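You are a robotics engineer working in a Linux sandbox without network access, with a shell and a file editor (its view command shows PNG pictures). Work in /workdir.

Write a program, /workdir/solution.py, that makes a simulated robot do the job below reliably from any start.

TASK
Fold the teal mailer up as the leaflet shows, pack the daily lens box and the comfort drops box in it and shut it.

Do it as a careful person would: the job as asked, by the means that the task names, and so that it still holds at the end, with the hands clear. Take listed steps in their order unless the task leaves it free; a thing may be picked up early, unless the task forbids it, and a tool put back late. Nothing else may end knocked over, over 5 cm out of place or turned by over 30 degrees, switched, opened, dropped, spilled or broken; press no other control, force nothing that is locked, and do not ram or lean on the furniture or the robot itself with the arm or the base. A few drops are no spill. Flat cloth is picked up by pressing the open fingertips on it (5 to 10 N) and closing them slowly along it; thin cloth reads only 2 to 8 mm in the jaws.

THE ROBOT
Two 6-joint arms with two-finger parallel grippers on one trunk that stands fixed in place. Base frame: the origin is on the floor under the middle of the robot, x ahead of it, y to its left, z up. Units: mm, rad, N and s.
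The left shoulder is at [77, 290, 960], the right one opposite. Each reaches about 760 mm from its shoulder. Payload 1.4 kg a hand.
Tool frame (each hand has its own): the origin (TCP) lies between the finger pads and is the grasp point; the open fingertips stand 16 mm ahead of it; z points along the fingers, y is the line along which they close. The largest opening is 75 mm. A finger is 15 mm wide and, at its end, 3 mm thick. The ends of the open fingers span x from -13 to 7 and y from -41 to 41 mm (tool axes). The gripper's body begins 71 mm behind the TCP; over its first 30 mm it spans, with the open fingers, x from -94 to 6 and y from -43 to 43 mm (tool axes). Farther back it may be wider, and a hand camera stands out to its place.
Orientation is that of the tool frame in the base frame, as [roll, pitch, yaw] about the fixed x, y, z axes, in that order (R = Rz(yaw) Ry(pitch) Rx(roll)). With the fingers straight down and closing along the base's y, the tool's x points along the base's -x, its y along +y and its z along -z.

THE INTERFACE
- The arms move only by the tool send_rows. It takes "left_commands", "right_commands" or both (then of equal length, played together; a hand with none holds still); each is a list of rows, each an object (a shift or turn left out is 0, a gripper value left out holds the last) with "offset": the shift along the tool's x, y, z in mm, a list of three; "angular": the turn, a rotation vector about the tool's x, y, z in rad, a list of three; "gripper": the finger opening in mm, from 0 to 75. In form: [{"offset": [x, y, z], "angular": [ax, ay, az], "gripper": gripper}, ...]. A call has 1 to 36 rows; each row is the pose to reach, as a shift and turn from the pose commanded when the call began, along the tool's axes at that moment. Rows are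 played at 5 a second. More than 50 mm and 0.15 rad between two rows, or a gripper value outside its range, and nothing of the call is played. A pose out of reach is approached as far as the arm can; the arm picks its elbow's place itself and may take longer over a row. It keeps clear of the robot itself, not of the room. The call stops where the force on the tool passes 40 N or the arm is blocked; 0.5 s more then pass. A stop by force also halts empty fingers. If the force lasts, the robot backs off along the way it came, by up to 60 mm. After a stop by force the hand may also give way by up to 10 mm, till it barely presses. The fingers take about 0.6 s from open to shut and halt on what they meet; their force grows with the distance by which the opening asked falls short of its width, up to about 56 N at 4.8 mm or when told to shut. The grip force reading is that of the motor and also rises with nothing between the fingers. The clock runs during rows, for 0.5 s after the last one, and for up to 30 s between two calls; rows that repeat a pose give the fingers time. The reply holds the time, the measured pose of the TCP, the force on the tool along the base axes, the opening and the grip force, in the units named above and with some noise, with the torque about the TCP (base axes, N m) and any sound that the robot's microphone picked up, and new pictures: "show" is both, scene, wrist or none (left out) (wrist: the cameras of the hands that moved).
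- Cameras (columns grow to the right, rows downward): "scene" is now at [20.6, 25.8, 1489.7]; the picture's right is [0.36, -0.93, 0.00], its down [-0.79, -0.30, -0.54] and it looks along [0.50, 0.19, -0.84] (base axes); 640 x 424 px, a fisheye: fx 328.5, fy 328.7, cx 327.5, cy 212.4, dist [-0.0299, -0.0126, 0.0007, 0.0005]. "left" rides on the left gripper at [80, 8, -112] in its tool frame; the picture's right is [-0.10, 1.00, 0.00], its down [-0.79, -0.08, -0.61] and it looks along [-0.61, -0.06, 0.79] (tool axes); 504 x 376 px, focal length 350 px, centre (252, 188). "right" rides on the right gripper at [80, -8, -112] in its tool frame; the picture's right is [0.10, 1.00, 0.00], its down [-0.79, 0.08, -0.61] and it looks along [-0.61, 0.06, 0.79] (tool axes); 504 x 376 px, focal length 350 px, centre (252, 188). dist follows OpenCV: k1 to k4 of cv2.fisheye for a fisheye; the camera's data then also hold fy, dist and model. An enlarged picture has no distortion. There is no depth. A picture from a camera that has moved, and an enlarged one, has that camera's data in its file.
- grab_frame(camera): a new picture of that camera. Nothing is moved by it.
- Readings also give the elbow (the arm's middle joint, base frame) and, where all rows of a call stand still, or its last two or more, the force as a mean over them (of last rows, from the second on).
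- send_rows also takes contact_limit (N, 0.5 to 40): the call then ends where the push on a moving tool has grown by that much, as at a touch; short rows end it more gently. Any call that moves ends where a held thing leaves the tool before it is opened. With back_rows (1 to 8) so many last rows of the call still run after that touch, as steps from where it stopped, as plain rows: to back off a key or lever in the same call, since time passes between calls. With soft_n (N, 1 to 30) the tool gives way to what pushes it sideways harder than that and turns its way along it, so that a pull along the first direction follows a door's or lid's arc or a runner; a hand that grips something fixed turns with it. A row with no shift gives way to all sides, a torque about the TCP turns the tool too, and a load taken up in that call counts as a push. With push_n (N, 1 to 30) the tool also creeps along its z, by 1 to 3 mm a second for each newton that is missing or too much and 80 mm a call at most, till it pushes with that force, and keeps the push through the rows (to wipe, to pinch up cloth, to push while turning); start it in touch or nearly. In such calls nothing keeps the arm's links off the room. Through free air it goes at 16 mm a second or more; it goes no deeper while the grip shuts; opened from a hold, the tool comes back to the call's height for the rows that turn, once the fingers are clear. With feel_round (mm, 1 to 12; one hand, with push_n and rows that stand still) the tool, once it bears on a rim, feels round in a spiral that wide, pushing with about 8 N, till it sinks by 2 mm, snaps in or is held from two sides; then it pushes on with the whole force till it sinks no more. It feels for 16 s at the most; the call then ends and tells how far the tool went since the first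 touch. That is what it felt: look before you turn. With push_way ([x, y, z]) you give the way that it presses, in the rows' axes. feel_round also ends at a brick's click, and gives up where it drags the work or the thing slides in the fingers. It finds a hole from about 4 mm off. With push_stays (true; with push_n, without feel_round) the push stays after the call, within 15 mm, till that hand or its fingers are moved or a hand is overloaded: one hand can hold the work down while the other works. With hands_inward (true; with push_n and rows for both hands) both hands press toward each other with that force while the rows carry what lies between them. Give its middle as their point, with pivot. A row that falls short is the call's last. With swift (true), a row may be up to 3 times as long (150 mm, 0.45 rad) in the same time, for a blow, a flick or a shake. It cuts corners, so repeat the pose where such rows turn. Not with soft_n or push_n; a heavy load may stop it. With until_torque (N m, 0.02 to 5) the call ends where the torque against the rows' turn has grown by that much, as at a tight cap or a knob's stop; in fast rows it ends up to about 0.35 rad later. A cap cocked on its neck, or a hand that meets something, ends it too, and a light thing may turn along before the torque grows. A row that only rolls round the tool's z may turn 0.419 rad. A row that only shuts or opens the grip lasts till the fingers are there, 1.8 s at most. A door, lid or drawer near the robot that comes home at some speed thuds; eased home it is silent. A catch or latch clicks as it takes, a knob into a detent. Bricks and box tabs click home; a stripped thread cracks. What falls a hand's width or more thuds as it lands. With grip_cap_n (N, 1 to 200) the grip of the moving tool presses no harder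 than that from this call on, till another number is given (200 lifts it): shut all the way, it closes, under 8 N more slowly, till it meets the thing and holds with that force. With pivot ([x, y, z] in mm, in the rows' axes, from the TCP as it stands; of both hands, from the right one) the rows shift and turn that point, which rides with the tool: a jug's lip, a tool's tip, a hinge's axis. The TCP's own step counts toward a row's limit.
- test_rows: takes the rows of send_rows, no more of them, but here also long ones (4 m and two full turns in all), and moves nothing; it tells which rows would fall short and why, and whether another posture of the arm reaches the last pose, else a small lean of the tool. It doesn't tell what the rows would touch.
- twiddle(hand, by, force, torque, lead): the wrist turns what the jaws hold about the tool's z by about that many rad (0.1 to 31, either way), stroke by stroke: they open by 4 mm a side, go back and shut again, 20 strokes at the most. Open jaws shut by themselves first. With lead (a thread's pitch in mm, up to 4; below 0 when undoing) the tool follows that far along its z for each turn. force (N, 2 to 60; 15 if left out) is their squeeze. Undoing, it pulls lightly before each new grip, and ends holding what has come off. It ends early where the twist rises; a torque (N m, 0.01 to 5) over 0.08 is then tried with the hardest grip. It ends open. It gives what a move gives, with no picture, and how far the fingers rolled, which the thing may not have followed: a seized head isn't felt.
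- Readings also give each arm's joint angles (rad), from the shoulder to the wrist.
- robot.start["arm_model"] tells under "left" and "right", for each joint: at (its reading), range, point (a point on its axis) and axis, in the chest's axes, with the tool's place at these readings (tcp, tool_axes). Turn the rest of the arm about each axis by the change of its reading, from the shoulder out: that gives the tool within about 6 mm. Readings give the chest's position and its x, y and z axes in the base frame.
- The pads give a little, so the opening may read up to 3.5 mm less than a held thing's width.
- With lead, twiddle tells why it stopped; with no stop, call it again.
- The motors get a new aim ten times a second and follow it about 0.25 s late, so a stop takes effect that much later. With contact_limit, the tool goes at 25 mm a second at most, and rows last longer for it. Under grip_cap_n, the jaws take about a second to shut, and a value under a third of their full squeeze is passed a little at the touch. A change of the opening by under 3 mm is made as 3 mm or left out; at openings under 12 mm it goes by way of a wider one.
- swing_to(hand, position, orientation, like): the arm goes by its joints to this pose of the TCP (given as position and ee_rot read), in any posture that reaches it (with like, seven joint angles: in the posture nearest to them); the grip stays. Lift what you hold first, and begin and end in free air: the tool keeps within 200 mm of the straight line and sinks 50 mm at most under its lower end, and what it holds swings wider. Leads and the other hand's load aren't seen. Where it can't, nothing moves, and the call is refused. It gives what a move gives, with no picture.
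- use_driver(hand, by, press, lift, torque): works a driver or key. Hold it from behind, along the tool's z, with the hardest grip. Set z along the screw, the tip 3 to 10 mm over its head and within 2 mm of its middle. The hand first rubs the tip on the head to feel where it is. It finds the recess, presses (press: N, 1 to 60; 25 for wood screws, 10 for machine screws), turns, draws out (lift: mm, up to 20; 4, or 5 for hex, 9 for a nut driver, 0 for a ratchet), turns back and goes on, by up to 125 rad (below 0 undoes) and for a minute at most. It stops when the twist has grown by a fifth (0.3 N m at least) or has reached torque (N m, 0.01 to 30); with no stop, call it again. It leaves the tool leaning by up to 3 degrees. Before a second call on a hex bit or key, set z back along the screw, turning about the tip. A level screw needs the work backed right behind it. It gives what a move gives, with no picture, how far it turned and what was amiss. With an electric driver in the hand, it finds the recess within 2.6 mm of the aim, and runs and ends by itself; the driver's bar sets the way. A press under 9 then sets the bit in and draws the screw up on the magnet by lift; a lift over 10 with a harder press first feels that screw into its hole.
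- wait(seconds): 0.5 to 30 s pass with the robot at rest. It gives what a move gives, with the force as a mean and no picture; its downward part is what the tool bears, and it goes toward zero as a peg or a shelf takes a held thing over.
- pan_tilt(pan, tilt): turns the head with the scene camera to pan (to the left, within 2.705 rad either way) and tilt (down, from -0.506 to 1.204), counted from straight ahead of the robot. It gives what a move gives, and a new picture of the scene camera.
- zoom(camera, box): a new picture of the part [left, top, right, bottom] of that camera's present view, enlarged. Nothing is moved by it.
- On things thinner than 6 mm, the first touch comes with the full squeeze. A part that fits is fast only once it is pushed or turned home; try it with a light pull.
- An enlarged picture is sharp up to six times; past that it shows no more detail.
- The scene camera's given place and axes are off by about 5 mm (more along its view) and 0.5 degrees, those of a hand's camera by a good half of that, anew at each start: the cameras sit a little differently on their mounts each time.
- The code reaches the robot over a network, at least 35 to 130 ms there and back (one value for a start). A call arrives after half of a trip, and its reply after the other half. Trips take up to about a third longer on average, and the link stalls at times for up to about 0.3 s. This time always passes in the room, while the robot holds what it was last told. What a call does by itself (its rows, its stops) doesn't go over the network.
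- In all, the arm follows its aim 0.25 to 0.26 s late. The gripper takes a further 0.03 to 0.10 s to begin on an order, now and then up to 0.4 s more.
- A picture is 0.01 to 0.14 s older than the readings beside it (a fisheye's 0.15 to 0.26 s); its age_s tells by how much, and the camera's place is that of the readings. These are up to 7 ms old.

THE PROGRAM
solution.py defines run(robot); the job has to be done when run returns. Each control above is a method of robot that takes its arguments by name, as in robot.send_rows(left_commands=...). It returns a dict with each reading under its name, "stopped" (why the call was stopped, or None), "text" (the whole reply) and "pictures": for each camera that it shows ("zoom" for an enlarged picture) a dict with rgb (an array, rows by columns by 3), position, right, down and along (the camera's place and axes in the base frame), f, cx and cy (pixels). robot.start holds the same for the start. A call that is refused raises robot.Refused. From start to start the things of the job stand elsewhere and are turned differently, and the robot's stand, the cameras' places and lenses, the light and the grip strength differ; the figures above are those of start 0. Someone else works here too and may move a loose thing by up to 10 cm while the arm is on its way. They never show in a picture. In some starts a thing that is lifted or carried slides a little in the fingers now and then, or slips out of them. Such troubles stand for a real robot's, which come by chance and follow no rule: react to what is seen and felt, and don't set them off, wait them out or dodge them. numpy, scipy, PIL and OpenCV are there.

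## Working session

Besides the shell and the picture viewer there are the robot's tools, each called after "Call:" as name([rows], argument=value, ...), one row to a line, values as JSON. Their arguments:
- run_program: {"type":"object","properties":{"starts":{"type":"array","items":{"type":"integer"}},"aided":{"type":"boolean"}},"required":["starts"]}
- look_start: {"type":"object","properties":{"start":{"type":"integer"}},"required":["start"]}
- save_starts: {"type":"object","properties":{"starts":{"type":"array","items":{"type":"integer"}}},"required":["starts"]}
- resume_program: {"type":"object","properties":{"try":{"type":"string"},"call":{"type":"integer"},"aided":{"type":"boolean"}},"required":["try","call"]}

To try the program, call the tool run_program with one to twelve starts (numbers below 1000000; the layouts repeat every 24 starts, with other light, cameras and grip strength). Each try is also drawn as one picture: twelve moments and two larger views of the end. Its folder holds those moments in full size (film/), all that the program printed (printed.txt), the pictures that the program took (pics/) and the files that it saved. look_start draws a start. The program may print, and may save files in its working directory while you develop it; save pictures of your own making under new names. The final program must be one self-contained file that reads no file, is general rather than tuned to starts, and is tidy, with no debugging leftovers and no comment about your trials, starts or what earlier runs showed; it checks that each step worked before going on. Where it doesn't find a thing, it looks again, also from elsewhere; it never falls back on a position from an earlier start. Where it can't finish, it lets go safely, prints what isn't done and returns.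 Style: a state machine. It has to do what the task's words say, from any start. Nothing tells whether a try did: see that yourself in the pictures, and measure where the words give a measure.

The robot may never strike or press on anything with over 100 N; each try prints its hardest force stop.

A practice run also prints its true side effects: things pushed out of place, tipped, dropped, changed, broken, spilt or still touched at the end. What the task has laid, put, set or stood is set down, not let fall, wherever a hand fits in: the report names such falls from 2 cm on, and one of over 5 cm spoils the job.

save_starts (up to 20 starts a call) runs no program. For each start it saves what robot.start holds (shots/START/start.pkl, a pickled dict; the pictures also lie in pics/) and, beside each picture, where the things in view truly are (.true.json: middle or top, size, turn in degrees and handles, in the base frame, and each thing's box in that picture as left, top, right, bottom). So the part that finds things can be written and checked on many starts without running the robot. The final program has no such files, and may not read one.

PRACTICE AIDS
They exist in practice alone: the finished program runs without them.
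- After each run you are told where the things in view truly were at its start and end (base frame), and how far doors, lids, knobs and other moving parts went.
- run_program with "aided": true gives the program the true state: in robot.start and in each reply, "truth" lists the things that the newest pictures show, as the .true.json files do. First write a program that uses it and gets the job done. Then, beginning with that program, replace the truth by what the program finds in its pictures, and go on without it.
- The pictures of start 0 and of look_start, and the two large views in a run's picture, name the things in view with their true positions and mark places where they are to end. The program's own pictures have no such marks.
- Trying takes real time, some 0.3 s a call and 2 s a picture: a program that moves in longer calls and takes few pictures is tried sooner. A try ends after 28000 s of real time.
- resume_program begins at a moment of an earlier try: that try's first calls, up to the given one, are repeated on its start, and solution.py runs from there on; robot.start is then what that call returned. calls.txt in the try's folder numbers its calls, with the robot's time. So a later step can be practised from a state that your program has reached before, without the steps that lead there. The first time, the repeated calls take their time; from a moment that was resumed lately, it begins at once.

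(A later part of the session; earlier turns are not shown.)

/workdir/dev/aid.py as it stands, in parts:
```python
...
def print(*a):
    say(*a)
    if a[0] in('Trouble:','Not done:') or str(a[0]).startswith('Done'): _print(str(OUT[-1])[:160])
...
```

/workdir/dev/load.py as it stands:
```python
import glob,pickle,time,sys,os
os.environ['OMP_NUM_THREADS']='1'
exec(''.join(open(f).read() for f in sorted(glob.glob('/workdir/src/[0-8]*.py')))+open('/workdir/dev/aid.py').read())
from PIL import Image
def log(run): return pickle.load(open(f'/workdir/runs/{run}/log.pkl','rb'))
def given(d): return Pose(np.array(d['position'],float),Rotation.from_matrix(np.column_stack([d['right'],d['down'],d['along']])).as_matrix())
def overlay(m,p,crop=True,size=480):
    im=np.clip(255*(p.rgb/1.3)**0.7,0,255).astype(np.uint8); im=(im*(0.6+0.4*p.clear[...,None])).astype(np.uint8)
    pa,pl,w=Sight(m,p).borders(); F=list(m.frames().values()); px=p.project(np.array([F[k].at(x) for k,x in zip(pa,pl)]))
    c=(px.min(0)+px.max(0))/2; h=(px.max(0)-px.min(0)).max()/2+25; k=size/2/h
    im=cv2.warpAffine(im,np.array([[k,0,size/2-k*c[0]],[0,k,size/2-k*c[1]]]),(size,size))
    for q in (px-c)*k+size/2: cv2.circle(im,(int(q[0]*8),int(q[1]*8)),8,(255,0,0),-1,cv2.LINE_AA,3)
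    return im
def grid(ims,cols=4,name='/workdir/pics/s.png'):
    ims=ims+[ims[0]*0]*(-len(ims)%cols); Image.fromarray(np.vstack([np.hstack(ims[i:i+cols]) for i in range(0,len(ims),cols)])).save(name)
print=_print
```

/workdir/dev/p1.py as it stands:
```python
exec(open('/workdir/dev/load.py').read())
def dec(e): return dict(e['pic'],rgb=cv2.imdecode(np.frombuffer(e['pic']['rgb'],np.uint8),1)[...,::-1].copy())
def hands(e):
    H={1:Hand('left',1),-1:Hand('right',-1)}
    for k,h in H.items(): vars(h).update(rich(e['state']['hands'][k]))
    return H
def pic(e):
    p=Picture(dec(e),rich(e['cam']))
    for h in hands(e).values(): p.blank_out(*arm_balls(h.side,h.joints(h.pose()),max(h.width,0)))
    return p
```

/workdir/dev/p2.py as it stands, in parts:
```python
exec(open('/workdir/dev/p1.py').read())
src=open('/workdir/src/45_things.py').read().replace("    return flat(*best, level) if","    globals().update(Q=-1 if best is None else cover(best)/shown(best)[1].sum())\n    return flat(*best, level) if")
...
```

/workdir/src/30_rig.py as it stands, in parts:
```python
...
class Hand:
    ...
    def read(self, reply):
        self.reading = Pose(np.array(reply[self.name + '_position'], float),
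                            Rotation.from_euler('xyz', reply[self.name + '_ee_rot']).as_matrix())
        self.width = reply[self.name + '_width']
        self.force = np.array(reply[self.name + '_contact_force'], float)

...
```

View /workdir/runs/064_start5/film.png

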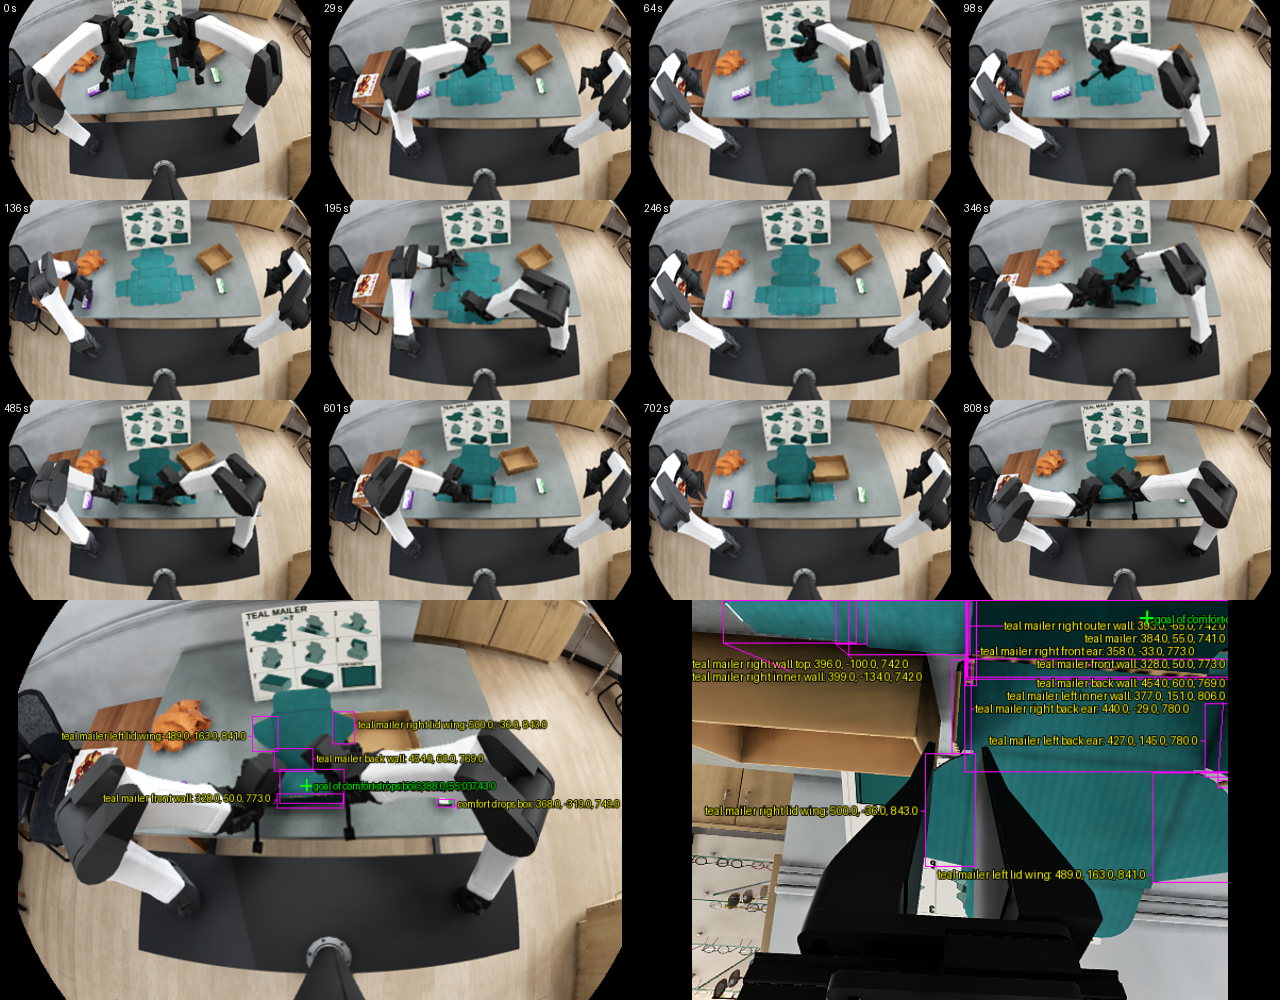

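```bash
cd /workdir && sed -n 60,114p src/10_arm.py; cat dev/mock.py | sed -n '/^class Mock/,/^W={}/p'; python3 - <<'EOF'
exec(open('/workdir/dev/p1.py').read())
for r in ['060_start0','060_start1','064_start2','060_start3','064_start4','064_start5','064_start6','064_start7','064_start8','064_start9','064_start10','060_start11']:
    L=log(r); last={}
    s=r[4:]+' '
    for i,e in enumerate(L):
        for t in e['truth']:
            if t['name'] in('mailing box','orange t-shirt') or 'leaf' in t['name']:
                k=(*np.round(t['centre'][:2]).astype(int).tolist(),round(t.get('yaw',0)))
                if t['name'] not in last or np.abs(np.subtract(last[t['name']],k)).max()>3: s+='[%d]%s%s%s '%(i,t['name'][:4],k,'' if t['name'] in last else t.get('size')); last[t['name']]=k
    print(s)
EOF
```

```text
def joint_margin(side, pose):
    """How far the joints are from their limits in a pose."""
    q = inverse(side, pose)
    return -1.0 if q is None else min((q - JOINT_LOW).min(), (JOINT_HIGH - q).min())


def joint_torques(q, forces):
    """Torques in N m that right-arm forces [(last joint, point, force), ...] put on the joints."""
    points, _, axes = right_arm(q)
    origins = np.array([ARM_BASE, *points, points[3]])
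    torques = np.zeros(6)
    for last, point, force in forces:
        torques[:last] += (np.cross(point - origins, force) * axes).sum(1)[:last] / 1000
    return torques


def sag(q):
    """How far the links hang beyond what the motors read."""
    points, tool, _ = right_arm(q)
    places = [*points, tool.at(-40, 0, -90)]
    return -GEAR_SAG * joint_torques(q, [(min(i + 1, 5), p, -Z * w) for i, (p, w) in enumerate(zip(places, LINK_WEIGHTS))])


def arm_balls(side, q, grip):
    """Centres and radii of balls that cover fingers, hand, wrist and forearm."""
    points, tool, axes = right_arm(q)
    links = [tool]
    for a, b in ((points[2], points[3]), (points[1], points[2])):
        links.append(Pose(b, pointing(b - a, axes[1])))
    share = np.linspace(0, 1, 6)[:, None]
    centres = [links[int(c[0])].map(c[1:4] * (1 - share) + c[4:7] * share) for c in CAPSULES]
    for finger in (1, -1):
        centres.append(tool.map((FINGER_BALLS[:, :3] + Y * grip / 2) * [1, finger, 1]))
    radii = np.concatenate([np.repeat(CAPSULES[:, 7], 6), FINGER_BALLS[:, 3], FINGER_BALLS[:, 3]])
    return np.vstack(centres) * [1, -side, 1], radii


def tip_corner(axes, way, grip=0.0):
    """The corner of the fingertips that lies farthest along a direction, in tool axes."""
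    corners = np.array([(x, y * (grip / 2 + 2.5), 16.0) for x in (-4, 7) for y in (1, -1)])
    return corners[np.argmax(corners @ axes.T @ way)]


def placing(point, axes, tool_point=TIP):
    """The tool pose with these axes that has one of its points at the given place."""
    return Pose(point - axes @ np.asarray(tool_point, float), axes)


def touching(point, axes, way, grip=0.0):
    """The tool pose whose foremost fingertip corner along a direction is at the given place."""
    return placing(point, axes, tip_corner(axes, way, grip))


class Mock:
    Refused=RuntimeError; mock=1
    def __init__(s,n):
        s.start=pickle.load(open(f'/workdir/shots/{n}/start.pkl','rb')); s.st=copy.deepcopy(s.start); s.n=0; s.t=0
        s.st['pictures']['zoom']=s.st['pictures']['left']; s.st['text']=''; s.trace=[]
    def rep(s): s.n+=1; s.st['clock']=round(s.t,1); return dict(s.st)
    def put(s,h,P): s.st[h+'_position']=list(P.p); s.st[h+'_ee_rot']=list(Rot.from_matrix(P.R).as_euler('xyz'))
    def send_rows(s,left_commands=None,right_commands=None,**kw):
        for h,rows in (('left',left_commands),('right',right_commands)):
            if not rows: continue
            assert len(rows)<=36; P=Q=Pose(np.array(s.st[h+'_position']),Rot.from_euler('xyz',s.st[h+'_ee_rot']).as_matrix())
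            for r in rows:
                N=Pose(P.at(r['offset']),P.R@ns['rotation'](r['angular'])); d,a=Q.gap(N); assert d<=50 and a<=0.15,(d,a); Q=N
                assert 0<=r['gripper']<=75; s.st[h+'_width']=r['gripper']
            s.put(h,Q)
        B={sd:ns['arm_balls'](sd,ns['inverse'](sd,Pose(np.array(s.st[h+'_position']),Rot.from_euler('xyz',s.st[h+'_ee_rot']).as_matrix())),s.st[h+'_width']) for h,sd in (('left',1),('right',-1))}
        g=(np.linalg.norm(B[1][0][:,None]-B[-1][0],axis=2)-B[1][1][:,None]-B[-1][1]).min(); b=min((np.linalg.norm(np.maximum(abs(c-[40,0,830])-[121,405,30],0),axis=1)-r).min() for c,r in B.values())
        if min(g,b)<10:
            f=[x for x in __import__('traceback').extract_stack() if x.filename=='<string>'][2]; W[f.name,f.lineno]=np.minimum(W.get((f.name,f.lineno),99),[round(g),round(b)])
        s.t+=0.5+0.2*len(left_commands or right_commands); return s.rep()
    def swing_to(s,hand,position,orientation,like=None): s.st[hand+'_position']=position; s.st[hand+'_ee_rot']=orientation; return s.rep()
    def __getattr__(s,k): return lambda **kw: s.rep()
W={}; m=Mock(0); D=ns['Dev']
start0 [1]mail(617, -518, 155)[200.0, 140.0, 60.0] [1]oran(652, 387, 0)None 
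start1 [1]oran(652, 337, 0)None 
start2 [1]oran(602, 487, 0)None [22]mail(677, -362, 5)[200.0, 140.0, 60.0] 
start3 [1]oran(602, 387, 0)None [1]mail(631, -524, -49)[200.0, 140.0, 60.0] 
start4 [1]oran(602, 437, 0)None [22]mail(706, -389, -43)[200.0, 140.0, 60.0] 
start5 [1]oran(602, 487, 0)None [1]mail(610, -316, 124)[200.0, 140.0, 60.0] [79]mail(510, -237, 83) [85]mail(442, -123, 84) 
start6 [1]oran(652, 487, 0)None [11]mail(704, -350, -115)[200.0, 140.0, 60.0] 
start7 [1]oran(652, 437, 0)None [22]mail(730, -428, 172)[200.0, 140.0, 60.0] 
start8 [1]oran(602, 437, 0)None [1]mail(668, -415, -157)[200.0, 140.0, 60.0] 
start9 [1]oran(602, 487, 0)None [1]mail(596, -371, -45)[200.0, 140.0, 60.0] 
start10 [1]oran(652, 337, 0)None [22]mail(741, -543, 21)[200.0, 140.0, 60.0] 
start11 [1]oran(602, 537, 0)None [1]mail(644, -346, 11)[200.0, 140.0, 60.0] 
```

```bash
cd /workdir; ls; wc -l src/*; ls dev; ls -d tries/* 2>/dev/null | tail -20
```

```text
__pycache__
backup
dev
pics
runs
shots
solution.py
src
start0
   132 src/00_head.py
   114 src/10_arm.py
    76 src/20_blank.py
   310 src/30_rig.py
   191 src/40_vision.py
    79 src/45_things.py
   102 src/50_eyes.py
   641 src/60_job.py
   247 src/62_close.py
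    87 src/70_machine.py
  1979 total
aid.py
aid_052.py
aid_old.py
at.py
c1.py
cal0.pkl
cal52.pkl
cl.py
core.py
e1.py
e10.py
e2.py
e3.py
e4.py
e5.py
e6.py
e7.py
e8.py
e9.py
ed.py
exp_common.py
feas.py
fix0.pkl
geo.py
kin.py
lg.py
lg.sh
lib0.py
load.py
mk.sh
mock.py
mock2.py
old
p1.py
p2.py
s1.py
s10.py
s2.py
s3.py
s4.py
s5.py
s6.py
s7.py
s8.py
s9.py
sh.py
t10.py
t11.py
t12.py
t13.py
t14.py
t15.py
t16.py
t2.py
t20.py
t21.py
t22.py
t23.py
t24.py
t25.py
t26.py
t27.py
t28.py
t29.py
t3.py
t30.py
t31.py
t4.py
t5.py
t6.py
t7.py
t8.py
t9.py
t_kin.py
v1.py
v2.py
v3.py
v4.py
v5.py
v6.py
v7.py
v8.py
v9.py
vis0.py
w_survey.py
work.py
```

```bash
cd /workdir; cat src/00_head.py src/10_arm.py src/20_blank.py
```

```text
"""Folds the teal mailer, packs the lens box and the drops box in it and shuts it.

Units are mm, N and s; the angles of creases and of leaning tools are in degrees.
The mailer's own frame has its origin on the table under the middle of its base,
u toward the lid, v to the left and z up.
"""
from collections import Counter, namedtuple
from contextlib import suppress
from functools import partial
from itertools import product as combinations

import cv2
import numpy as np
from scipy.optimize import least_squares
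from scipy.spatial.transform import Rotation

X, Y, Z = np.eye(3)
MIRROR = np.diag([1.0, -1.0, 1.0])
TABLE = 740.0


class Trouble(Exception):
    """A step could not be carried out as planned."""


# ---------------------------------------------------------------- geometry

def unit(v):
    return np.asarray(v, float) / np.linalg.norm(v)


def cross(a, b):
    return np.array([a[1] * b[2] - a[2] * b[1], a[2] * b[0] - a[0] * b[2], a[0] * b[1] - a[1] * b[0]])


def sind(degrees):
    return np.sin(np.radians(degrees))


def cosd(degrees):
    return np.cos(np.radians(degrees))


def rotation(vector):
    return cv2.Rodrigues(np.asarray(vector, float))[0]


def rotation_vector(matrix):
    return Rotation.from_matrix(matrix).as_rotvec()


def turn(axis, degrees):
    return rotation(np.asarray(axis, float) * np.radians(degrees))


def pointing(fingers, closing):
    """Tool axes with the fingers along one direction, closing as nearly as can be along another."""
    z = unit(fingers)
    y = unit(closing - z * (z @ closing))
    return np.column_stack([cross(y, z), y, z])


def leaning(toward, tilt, camera):
    """Tool axes for fingers that point down, tilted toward one bearing, with the camera at another."""
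    return turn([sind(toward), -cosd(toward), 0], tilt) @ turn(Z, camera) @ np.diag([1.0, -1.0, -1.0])


def steps(start, end, step):
    return np.linspace(start, end, int(np.ceil(abs(end - start) / step)) + 1)


def pairs(items):
    return zip(items, items[1:])


def between(start, end, step):
    """Tuples of numbers from start to end, none of which changes by more than a step at a time."""
    return np.linspace(start, end, int(np.abs(np.subtract(end, start)).max() / step) + 2)


class Pose(namedtuple('Pose', 'p R')):
    """A place and its axes."""

    def at(self, *point):
        return self.p + self.R @ np.ravel(point)

    def map(self, points):
        return self.p + points @ self.R.T

    def local(self, points):
        return (points - self.p) @ self.R

    def then(self, other):
        return Pose(self.at(other.p), self.R @ other.R)

    def inverted(self):
        return Pose(-self.p @ self.R, self.R.T)

    def shifted(self, by):
        return Pose(self.p + by, self.R)

    def toward(self, other, share):
        swing = rotation_vector(self.R.T @ other.R)
        return Pose(self.p + share * (other.p - self.p), self.R @ rotation(share * swing))

    def gap(self, other):
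        """Distance in mm and angle in rad to another pose."""
        return np.linalg.norm(other.p - self.p), np.linalg.norm(rotation_vector(self.R.T @ other.R))

    def mirrored(self, side):
        return self if side > 0 else Pose(MIRROR @ self.p, MIRROR @ self.R @ MIRROR)


ORIGIN = Pose(np.zeros(3), np.eye(3))


def flat(x, y, yaw, z=0.0):
    return Pose(np.array([x, y, z]), turn(Z, yaw))


def on_table(x, y, yaw):
    return flat(x, y, yaw, TABLE)


def yaw_of(pose):
    return np.degrees(np.arctan2(pose.R[1, 0], pose.R[0, 0]))


def levelled(pose):
    return on_table(*pose.p[:2], yaw_of(pose))


# ---------------------------------------------------------------- arms

JOINT_LOW = np.array([-2.583, -1.535, 0.3, -1.535, 0.035, -2.059])
JOINT_HIGH = np.array([3.019, 2.059, 3.054, 1.535, 3.106, 2.059])
ARM_BASE = np.array([60.0, -300.0, 960.0])
UPPER_ARM, FOREARM, FOREARM_BEND, WRIST_LINK = 264.0, 252.24, 0.2402, 74.0
WRIST_IN_TOOL = np.array([-44.0, 0.0, -166.3])
STIFFNESS = np.array([300.0, 300.0, 300.0, 14.0, 10.0, 10.0])       # N m per rad
FRICTION_LAG = np.array([1.0, 4.5, 2.5, 10.0, 11.0, 10.0]) / 1000   # rad
GEAR_SAG = np.array([0.0, -0.6, -2.0, -8.0, -5.0, 0.0]) / 1000      # rad per N m of weight borne
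LINK_WEIGHTS = np.array([6.9, 11.8, 9.5, 3.9, 5.9])
TIP = np.array([1.5, 0.0, 16.0])

# Capsules round the hand (link 0), wrist (1) and forearm (2): link, two ends, radius.
CAPSULES = np.array([
    (0, -5, 0, 5, -70, 0, -58, 8), (0, -5, 28, -85, -80, 28, -85, 17), (0, -5, -28, -85, -80, -28, -85, 17),
    (0, -44, 0, -100, -44, 0, -160, 34), (0, -20, -4, -122, 85, -8, -120, 8), (0, 86, -8, -120, 88, -8, -120, 17),
    (1, 0, 0, 0, -55, 0, 0, 41), (1, -30, 0, -20, 0, 0, -74, 39), (1, 0, -15, -74, 0, 15, -74, 41),
    (2, 0, 0, 0, 0, 0, -200, 43)], float)
FINGER_BALLS = np.array([(1.5, 1, 13, 5), (-2, 2, 2, 8), (-5, 3, -12, 11), (-3, 5, -30, 11), (-24, 5, -30, 12),
                         (-3, 8, -52, 12), (-28, 8, -52, 13), (-55, 8, -52, 13)], float)


def right_arm(q):
    """Shoulder, elbow, both wrist joints, tool pose and the joints' axes of the right arm."""
    out = np.array([np.cos(q[0]), np.sin(q[0]), 0.0])
    across = cross(Z, out)
    upper, fore, link = (out * np.sin(a) + Z * np.cos(a) for a in (q[1], q[1] + q[2] - FOREARM_BEND, q[1:4].sum()))
    points = ARM_BASE + np.cumsum([20 * out, UPPER_ARM * upper, FOREARM * fore, WRIST_LINK * link], axis=0)
    normal = cross(across, link)
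    z = np.cos(q[4]) * across + np.sin(q[4]) * link
    x = np.cos(q[5]) * normal + np.sin(q[5]) * cross(z, normal)
    axes = np.column_stack([x, cross(z, x), z])
    return points, Pose(points[3] - axes @ WRIST_IN_TOOL, axes), np.array([Z, across, across, across, normal, z])


def forward(side, q):
    return right_arm(q)[1].mirrored(-side)


def inverse(side, pose):
    """Joint angles for a tool pose, or None where it is out of reach."""
    pose = pose.mirrored(-side)
    wrist = pose.at(WRIST_IN_TOOL) - ARM_BASE
    bearing = np.arctan2(wrist[1], wrist[0])
    out = np.array([np.cos(bearing), np.sin(bearing), 0.0])
    across, z = cross(Z, out), pose.R[:, 2]
    link = unit(z - (z @ across) * across)
    normal = cross(across, link)
    joint = wrist - WRIST_LINK * link - 20 * out
    fold = (joint @ joint - UPPER_ARM ** 2 - FOREARM ** 2) / (2 * UPPER_ARM * FOREARM)
    if abs(fold) > 1:
        return None
    shoulder = np.arctan2(joint @ out, joint[2]) - np.arctan2(FOREARM * np.sqrt(1 - fold ** 2), UPPER_ARM + FOREARM * fold)
    elbow = np.arccos(fold) + FOREARM_BEND
    pitch = (np.arctan2(link @ out, link[2]) - shoulder - elbow + np.pi) % (2 * np.pi) - np.pi
    q = np.array([bearing, shoulder, elbow, pitch, np.arccos(np.clip(z @ across, -1, 1)),
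                  np.arctan2(-pose.R[:, 1] @ normal, pose.R[:, 0] @ normal)])
    return q if (q > JOINT_LOW).all() and (q < JOINT_HIGH).all() else None


def joint_margin(side, pose):
    """How far the joints are from their limits in a pose."""
    q = inverse(side, pose)
    return -1.0 if q is None else min((q - JOINT_LOW).min(), (JOINT_HIGH - q).min())


def joint_torques(q, forces):
    """Torques in N m that right-arm forces [(last joint, point, force), ...] put on the joints."""
    points, _, axes = right_arm(q)
    origins = np.array([ARM_BASE, *points, points[3]])
    torques = np.zeros(6)
    for last, point, force in forces:
        torques[:last] += (np.cross(point - origins, force) * axes).sum(1)[:last] / 1000
    return torques


def sag(q):
    """How far the links hang beyond what the motors read."""
    points, tool, _ = right_arm(q)
    places = [*points, tool.at(-40, 0, -90)]
    return -GEAR_SAG * joint_torques(q, [(min(i + 1, 5), p, -Z * w) for i, (p, w) in enumerate(zip(places, LINK_WEIGHTS))])


def arm_balls(side, q, grip):
    """Centres and radii of balls that cover fingers, hand, wrist and forearm."""
    points, tool, axes = right_arm(q)
    links = [tool]
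    for a, b in ((points[2], points[3]), (points[1], points[2])):
        links.append(Pose(b, pointing(b - a, axes[1])))
    share = np.linspace(0, 1, 6)[:, None]
    centres = [links[int(c[0])].map(c[1:4] * (1 - share) + c[4:7] * share) for c in CAPSULES]
    for finger in (1, -1):
        centres.append(tool.map((FINGER_BALLS[:, :3] + Y * grip / 2) * [1, finger, 1]))
    radii = np.concatenate([np.repeat(CAPSULES[:, 7], 6), FINGER_BALLS[:, 3], FINGER_BALLS[:, 3]])
    return np.vstack(centres) * [1, -side, 1], radii


def tip_corner(axes, way, grip=0.0):
    """The corner of the fingertips that lies farthest along a direction, in tool axes."""
    corners = np.array([(x, y * (grip / 2 + 2.5), 16.0) for x in (-4, 7) for y in (1, -1)])
    return corners[np.argmax(corners @ axes.T @ way)]


def placing(point, axes, tool_point=TIP):
    """The tool pose with these axes that has one of its points at the given place."""
    return Pose(point - axes @ np.asarray(tool_point, float), axes)


def touching(point, axes, way, grip=0.0):
    """The tool pose whose foremost fingertip corner along a direction is at the given place."""
    return placing(point, axes, tip_corner(axes, way, grip))


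# ---------------------------------------------------------------- the mailer

CARD = 3.0
Panel = namedtuple('Panel', 'parent pivot axis outline')


def arc(u, v, radius, start, end):
    return [(u + radius * cosd(a), v + radius * sind(a)) for a in np.linspace(start, end, 6)]


def oblong(u0, u1, v0, v1):
    return [(u0, v0), (u1, v0), (u1, v1), (u0, v1)]


def die_cut():
    """The panels of the flat blank, parents first. A crease's angle grows as its panel folds up."""
    tuck = [(219.5, -72.5), *arc(257.5, -52.5, 20, -90, 0), *arc(257.5, 52.5, 20, 0, 90), (219.5, 72.5)]
    front = [(-54, -85), (-54, 85), (-117, 85), *arc(-117, 0, 11, 90, -90), (-117, -85)]
    ear = np.array([(57.2, 85), (114.8, 85), (112.6, 110), (98.4, 135), (60.5, 135), (57.2, 131)])
    inner = [(-51.3, 158.4), (51.3, 158.4), (47.8, 219.3), (-47.8, 219.3)]
    wing = [(120, 76.5), (214, 76.5), (195.8, 131.1), (162.8, 131.1), (142, 116), (131, 106), (125, 97), (122, 88)]
    panels = {'base': (None, (0, 0), Z, oblong(-54, 54, -88, 88)),
              'front': ('base', (-54, 0), Y, front),
              'back': ('base', (54, 0), -Y, oblong(54, 117.5, -85, 85)),
              'lid': ('back', (117.5, 0), -Y, oblong(117.5, 219.5, -76.5, 76.5)),
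              'tuck': ('lid', (219.5, 0), -Y, tuck)}
    for side in (1, -1):
        for name, parent, v, outline in (('front ear', 'front', 85, ear * [-1, 1]), ('back ear', 'back', 85, ear),
                                         ('outer', 'base', 88, oblong(-55, 55, 88, 151.4)),
                                         ('top', ('outer', side), 151.4, oblong(-51, 51, 151.4, 158.4)),
                                         ('inner', ('top', side), 158.4, inner), ('wing', 'lid', 76.5, wing)):
            panels[name, side] = (parent, (0, side * v), side * X, np.array(outline) * [1, side])
    return {name: Panel(parent, np.array([*pivot, CARD / 2]), axis, np.array(outline, float))
            for name, (parent, pivot, axis, outline) in panels.items()}


PANELS = die_cut()


class Mailer:
    """Where the mailer is and how far each crease is folded."""

    def __init__(self, pose, angles=None):
        self.pose = pose
        self.angles = {name: 0.0 for name in PANELS if name != 'base'}
        self.angles.update(angles or {})

    def folded(self, angles):
        return Mailer(self.pose, {**self.angles, **angles})

    def nudged(self, change, creases=()):
        """The mailer shifted (mm), turned about its origin (degrees) and with some creases folded further."""
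        pose = Pose(self.pose.p + change[:3], rotation(np.radians(change[3:6])) @ self.pose.R)
        return Mailer(pose, {**self.angles, **{name: self.angles[name] + by for name, by in zip(creases, change[6:])}})

    def frames(self):
        """For each panel, the pose that takes places on the flat blank to where they are now."""
        frames = {'base': self.pose}
        for name, angle in self.angles.items():
            panel = PANELS[name]
            axes = turn(panel.axis, angle)
            frames[name] = frames[panel.parent].then(Pose(panel.pivot - axes @ panel.pivot, axes))
        return frames

    def corners(self):
        return np.vstack([frame.map(np.insert(PANELS[name].outline, 2, 0, axis=1)) for name, frame in self.frames().items()])

    def blocks(self):
        """The panels as blocks: the pose of the middle and the half sizes."""
        blocks = []
        for name, frame in self.frames().items():
            low, high = PANELS[name].outline.min(0), PANELS[name].outline.max(0)
            blocks.append((Pose(frame.at(*(low + high) / 2, CARD / 2), frame.R), [*(high - low) / 2, CARD / 2]))
        return blocks
```

```bash
cd /workdir; cat src/30_rig.py
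```

```text
# ---------------------------------------------------------------- moving the hands

ROW_SHIFT, ROW_TURN, ROWS_A_CALL = 45.0, 0.14, 36
PARKED = placing(np.array([270.0, 460.0, 935.0]), leaning(0, 0, 200))
TRUNK = [(ORIGIN.shifted([40, 0, 830]), [121, 405, 30]), *((ORIGIN.shifted([60, y, 890]), [55, 65, 30]) for y in (300, -300))]

HARDEST_HOLD = 32.0     # a hand that holds the work down eases off above this reading, well short of a stop by force
NO_PUSH = np.zeros(3)

# A place on a hand's way: the tool's true pose, the opening, and the force that the fingertips are to exert there.
Way = namedtuple('Way', 'pose grip push', defaults=(None, NO_PUSH))


class Hand:
    """One arm: what it reads, what it was told, and how far both are from where it truly is."""

    def __init__(self, name, side):
        self.name, self.side = name, side
        self.offsets = np.zeros(6)      # true joint angles less the readings, without the sag
        self.mount = None               # the pose of the hand's camera in the tool's frame
        self.trim = np.zeros(6)         # what has to be added to the joints' aims where the hand is now
        self.slack = np.zeros(6)        # the way, -1 to 1, in which each joint's friction was last taken up
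        self.reading = self.command = self.aim = self.grip = self.width = self.force = None

    def read(self, reply):
        self.reading = Pose(np.array(reply[self.name + '_position'], float),
                            Rotation.from_euler('xyz', reply[self.name + '_ee_rot']).as_matrix())
        self.width = reply[self.name + '_width']
        self.force = np.array(reply[self.name + '_contact_force'], float)

    def joints(self, pose):
        q = inverse(self.side, pose)
        if q is None:
            raise Trouble(f'a pose is out of the {self.name} arm\'s reach')
        return q

    def torques(self, q, push):
        """What the joints bear while the fingertips exert a force."""
        return joint_torques(q, [(6, right_arm(q)[1].at(TIP), push * [1, -self.side, 1])])

    def pose(self):
        """Where the tool truly is."""
        q = self.joints(self.reading)
        flex = 0 if self.aim is None else GEAR_SAG * self.torques(q, self.aim.push)
        return forward(self.side, q + self.offsets + sag(q) + flex)

    def gripping(self):
        return self.width > self.grip + 1

    def lag(self):
        """From where the fingertips are to where they should be."""
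        return self.aim.pose.at(TIP) - self.pose().at(TIP)

    def compliance(self):
        """The fingertips' give in mm per N."""
        q = self.joints(self.aim.pose)
        levers = np.array([self.torques(q, way) for way in (X, Y, Z)])
        return 1000 * levers * (1 / STIFFNESS - GEAR_SAG) @ levers.T

    def wanted(self, way):
        """The joint aims that would hold the tool at this place on its way, but for friction."""
        q = self.joints(way.pose)
        return q - self.offsets - sag(q) + self.torques(q, way.push) * (1 / STIFFNESS - GEAR_SAG)

    def order(self, way):
        """The pose to command so that the tool truly comes to this place on its way."""
        wanted = self.wanted(way)
        self.slack = np.clip(self.slack + (wanted - self.wanted(self.aim)) / FRICTION_LAG, -1, 1)
        self.aim = way
        return forward(self.side, wanted + self.trim + self.slack * FRICTION_LAG)

    def forget(self):
        """Take the hand's aim to be where it is, as after a stop."""
        self.aim = None
        self.command, self.aim, self.trim, self.slack = self.reading, Way(self.pose()), np.zeros(6), np.zeros(6)


def given_pose(data):
    """The pose of a camera as its data tell it."""
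    axes = Rotation.from_matrix(np.column_stack([data['right'], data['down'], data['along']])).as_matrix()
    return Pose(np.array(data['position'], float), axes)


def rows_between(a, b, pace):
    distance, angle = a.gap(b)
    return max(1, int(np.ceil(max(distance / pace, angle / ROW_TURN))))


class Rig:
    """Moves the hands in true coordinates."""

    def __init__(self, robot):
        self.robot = robot
        self.left, self.right = Hand('left', 1), Hand('right', -1)
        self.hands = {1: self.left, -1: self.right}
        self.clicks = 0
        self.take(robot.start)
        for hand in self.hands.values():
            hand.forget()
            hand.grip = min(hand.width, 75)
            hand.mount = hand.reading.inverted().then(given_pose(robot.start['pictures'][hand.name]))

    def take(self, reply):
        self.reply = reply
        self.clicks += sum(line.count('click') for line in reply['text'].splitlines() if line.startswith('heard'))
        for hand in self.hands.values():
            hand.read(reply)
        return reply

    def play(self, rows, **options):
        """Sends rows {hand: [(commanded pose, opening), ...]}. Returns False if they were stopped."""
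        for first in range(0, len(next(iter(rows.values()))), ROWS_A_CALL):
            call = {}
            for hand, poses in rows.items():
                call[hand.name + '_commands'] = [
                    {'offset': hand.command.local(pose.p).tolist(), 'gripper': float(grip),
                     'angular': rotation_vector(hand.command.R.T @ pose.R).tolist()}
                    for pose, grip in poses[first:first + ROWS_A_CALL]]
            verdict = self.robot.test_rows(**call)['text']
            if 'fall short' in verdict:
                for hand in rows:
                    hand.aim = Way(hand.pose())
                raise Trouble('a move would fall short: ' + verdict[:300])
            reply = self.take(self.robot.send_rows(**call, **options))
            for hand, poses in rows.items():
                hand.command, hand.grip = poses[first:first + ROWS_A_CALL][-1]
            if reply['stopped']:
                for hand in self.hands.values():
                    hand.forget()
                return False
        return True

    def follow(self, paths, pace=ROW_SHIFT, hold=0, **options):
        """Takes hands along {hand: [Way, ...]} in step, at most pace mm a row, then holds for some rows."""
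        for hand, path in paths.items():
            for way in path:
                hand.joints(way.pose)
        rows = {hand: [(hand.command, hand.grip)] for hand in paths}
        for i in range(max(map(len, paths.values()))):
            ways = {hand: path[min(i, len(path) - 1)] for hand, path in paths.items()}
            starts = {hand: hand.aim for hand in paths}
            count = max(rows_between(starts[hand].pose, way.pose, pace) for hand, way in ways.items())
            for share in np.arange(1, count + 1) / count:
                orders = {hand: hand.order(blend(starts[hand], way, share)) for hand, way in ways.items()}
                parts = max(rows_between(rows[hand][-1][0], order, ROW_SHIFT + 4) for hand, order in orders.items())
                for hand, order in orders.items():
                    last, grip = rows[hand][-1]
                    grip = grip if ways[hand].grip is None else ways[hand].grip
                    rows[hand] += [(last.toward(order, (k + 1) / parts), grip) for k in range(parts)]
        return self.play({hand: poses[1:] + poses[-1:] * hold for hand, poses in rows.items()}, **options)

    def go(self, paths, **options):
        """As follow, but carries on where card only slid between the fingers; any other stop is trouble."""
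        overloaded = {hand: [hand.aim._replace(push=hand.aim.push + Z * (hand.force[2] - HARDEST_HOLD + 3))]
                      for hand in self.hands.values() if hand.force[2] > HARDEST_HOLD}
        paths = {**overloaded, **paths}
        resting = {**{hand: [hand.aim] for hand in self.hands.values()}, **overloaded}
        for _ in range(6):
            if self.follow(paths, **options):
                return
            if 'left the tool' not in self.reply['stopped']:
                break
            paths = {**resting, **{hand: remainder(path, hand.aim.pose) for hand, path in paths.items()}}
        raise Trouble('a move was stopped: ' + self.reply['stopped'])

    def move(self, hand, pose, grip=None, push=NO_PUSH, **options):
        self.go({hand: [Way(pose, grip, push)]}, **options)

    def strive(self, hand, path, limit, stride=2, helper=None):
        """Takes a hand along a path against a load, pushing the harder the more it lags, up to a limit in N.

        The other hand does the same along the helper path, if there is one.
        """
        paths = {hand: path} if helper is None else {hand: path, self.hands[-hand.side]: helper}
        extras = {hand: np.zeros(3) for hand in paths}
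        for first in range(0, len(path) + 2 * stride, stride):
            if first >= len(path) and all(np.linalg.norm(hand.lag()) < 1.5 for hand in paths):
                break
            legs = {hand: ways[min(first, len(path) - 1):first + stride] for hand, ways in paths.items()}
            self.go({hand: [way._replace(push=capped(way.push + extras[hand], limit)) for way in ways]
                     for hand, ways in legs.items()})
            extras = {hand: hand.aim.push - ways[-1].push + 0.7 * np.linalg.solve(hand.compliance() + 0.8 * np.eye(3), hand.lag())
                      for hand, ways in legs.items()}

    def ease(self, hand, path, **options):
        """Takes a hand along a path while its push fades away."""
        shares = np.clip(np.linspace(1, -0.4, len(path)), 0, 1)
        self.go({hand: [way._replace(push=hand.aim.push * share) for way, share in zip(path, shares)]}, **options)

    def set_grip(self, hand, grip, newtons=200):
        self.go({hand: [hand.aim._replace(grip=grip)]}, hold=2, grip_cap_n=newtons)

    def settle(self, *hands, tolerance=0.8):
        """Takes out what the soft joints leave between the aim of free hands and their readings."""
        for _ in range(3):
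            off = [hand for hand in hands if np.linalg.norm(hand.lag()) > tolerance]
            if not off:
                return
            for hand in off:
                error = hand.joints(hand.aim.pose) - hand.joints(hand.pose())
                slack = np.clip(hand.slack + 2 * error / FRICTION_LAG * (error * hand.slack < 0), -1, 1)
                hand.trim, hand.slack = np.clip(hand.trim + 0.8 * error, -0.03, 0.03), slack
            self.go({hand: [hand.aim] for hand in off}, hold=1)

    def anchor(self, hand):
        """Commands the present aim of a free hand outright, so that the rows that follow start from a known pose."""
        hand.trim = np.zeros(6)
        order = hand.order(hand.aim)
        self.take(self.robot.swing_to(
            hand=hand.name, position=order.p.tolist(), orientation=Rotation.from_matrix(order.R).as_euler('xyz').tolist(),
            like=np.insert(hand.joints(order), 2, 0.0).tolist()))
        hand.command = order

    def wait(self, seconds):
        self.take(self.robot.wait(seconds=seconds))

    def can_reach(self, hand, pose):
        if joint_margin(hand.side, pose) < 0.06:
            return False
        centres, radii = arm_balls(hand.side, hand.joints(pose), hand.grip)
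        return (distances(stacked(TRUNK), centres) - radii).min() > 10

    def clearance(self, hand, blocks):
        """A function that gives the room round the arm at given joint angles."""
        other = self.hands[-hand.side]
        other_centres, other_radii = arm_balls(other.side, other.joints(other.aim.pose), other.grip)
        blocks = stacked(blocks + TRUNK)

        def room(q, grip):
            centres, radii = arm_balls(hand.side, q, grip)
            apart = np.linalg.norm(centres[:, None] - other_centres, axis=2) - other_radii
            return (np.minimum.reduce([distances(blocks, centres), apart.min(1), centres[:, 2] - TABLE]) - radii).min()
        return room

    def travel(self, hand, pose, blocks, grip=None):
        """Takes a hand to a pose by its joints, on a way that keeps clear of the blocks and the other arm."""
        grip = hand.grip if grip is None else grip
        route = plan_route(hand.side, hand.joints(hand.aim.pose), hand.joints(pose),
                           lambda q, room=self.clearance(hand, blocks): room(q, grip))
        if abs(grip - hand.grip) > 1 and grip < hand.grip:
            self.set_grip(hand, grip)
        hand.trim = np.zeros(6)
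        self.go({hand: [Way(forward(hand.side, q), grip) for q in route]})


def stacked(blocks):
    """The middles, axes and half sizes of blocks, as arrays."""
    return [np.array(column) for column in zip(*((*pose, half) for pose, half in blocks))]


def distances(blocks, points):
    """How far each point is from the nearest of some stacked blocks."""
    middles, axes, halves = blocks
    return np.linalg.norm(np.maximum(np.abs((points - middles[:, None]) @ axes) - halves[:, None], 0), axis=2).min(0)


def capped(vector, limit):
    return vector * limit / max(np.linalg.norm(vector), limit)


def remainder(path, pose):
    """What is left of a path from its nearest place to a pose."""
    return path[np.argmin([np.dot(pose.gap(way.pose), [1, 100]) for way in path]):]


def blend(a, b, share):
    return Way(a.pose.toward(b.pose, share), b.grip, a.push + share * (b.push - a.push))


def joint_steps(side, a, b, shift, angle):
    """Joint angles from a (left out) to b, so close that the tool moves by no more than shift and angle between them."""
    poses = [forward(side, a + (b - a) * share) for share in np.linspace(0, 1, 5)]
    steps = np.max([p.gap(q) for p, q in zip(poses, poses[1:])], axis=0) / [shift, angle]
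    count = max(1, int(np.ceil(4 * steps.max())))
    return [a + (b - a) * (k + 1) / count for k in range(count)]


def plan_route(side, start, goal, room, margin=22.0):
    """Joint angles from start to goal, straight or by way of one or two postures, that leave room round the arm."""
    ends = [(forward(side, q), min(room(q), margin) - 2) for q in (start, goal)]

    def free(a, b):
        steps = joint_steps(side, a, b, 12, 0.07)
        for q in steps[len(steps) // 2::-4] + steps[::-1]:
            pose = forward(side, q)
            needed = min(near + 0.15 * np.dot(pose.gap(end), [1, 100]) for end, near in ends)
            if room(q) < min(margin, needed):
                return False
        return True

    def vias():
        yield []
        random = np.random.default_rng(0)
        for spread in np.repeat(np.linspace(0.3, 1.6, 14), 30):
            posts = []
            for share in ([random.uniform(0.1, 0.9)] if random.random() < 0.5 else [0.1, 0.9]):
                pose = forward(side, start + share * (goal - start))
                shift = (random.normal(size=3) * 60 + [0, 40 * side, 70]) * spread
                posts.append(inverse(side, Pose(pose.p + shift, rotation(random.normal(size=3) * 0.2 * spread) @ pose.R)))
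            if all(q is not None and (q > JOINT_LOW + 0.08).all() and (q < JOINT_HIGH - 0.08).all() and room(q) > margin
                   for q in posts):
                yield posts

    for posts in vias():
        legs = list(zip([start, *posts], [*posts, goal]))
        if all(free(a, b) for a, b in legs):
            return [q for a, b in legs for q in joint_steps(side, a, b, ROW_SHIFT - 6, ROW_TURN - 0.025)]
    raise Trouble('no free way for the arm')
```

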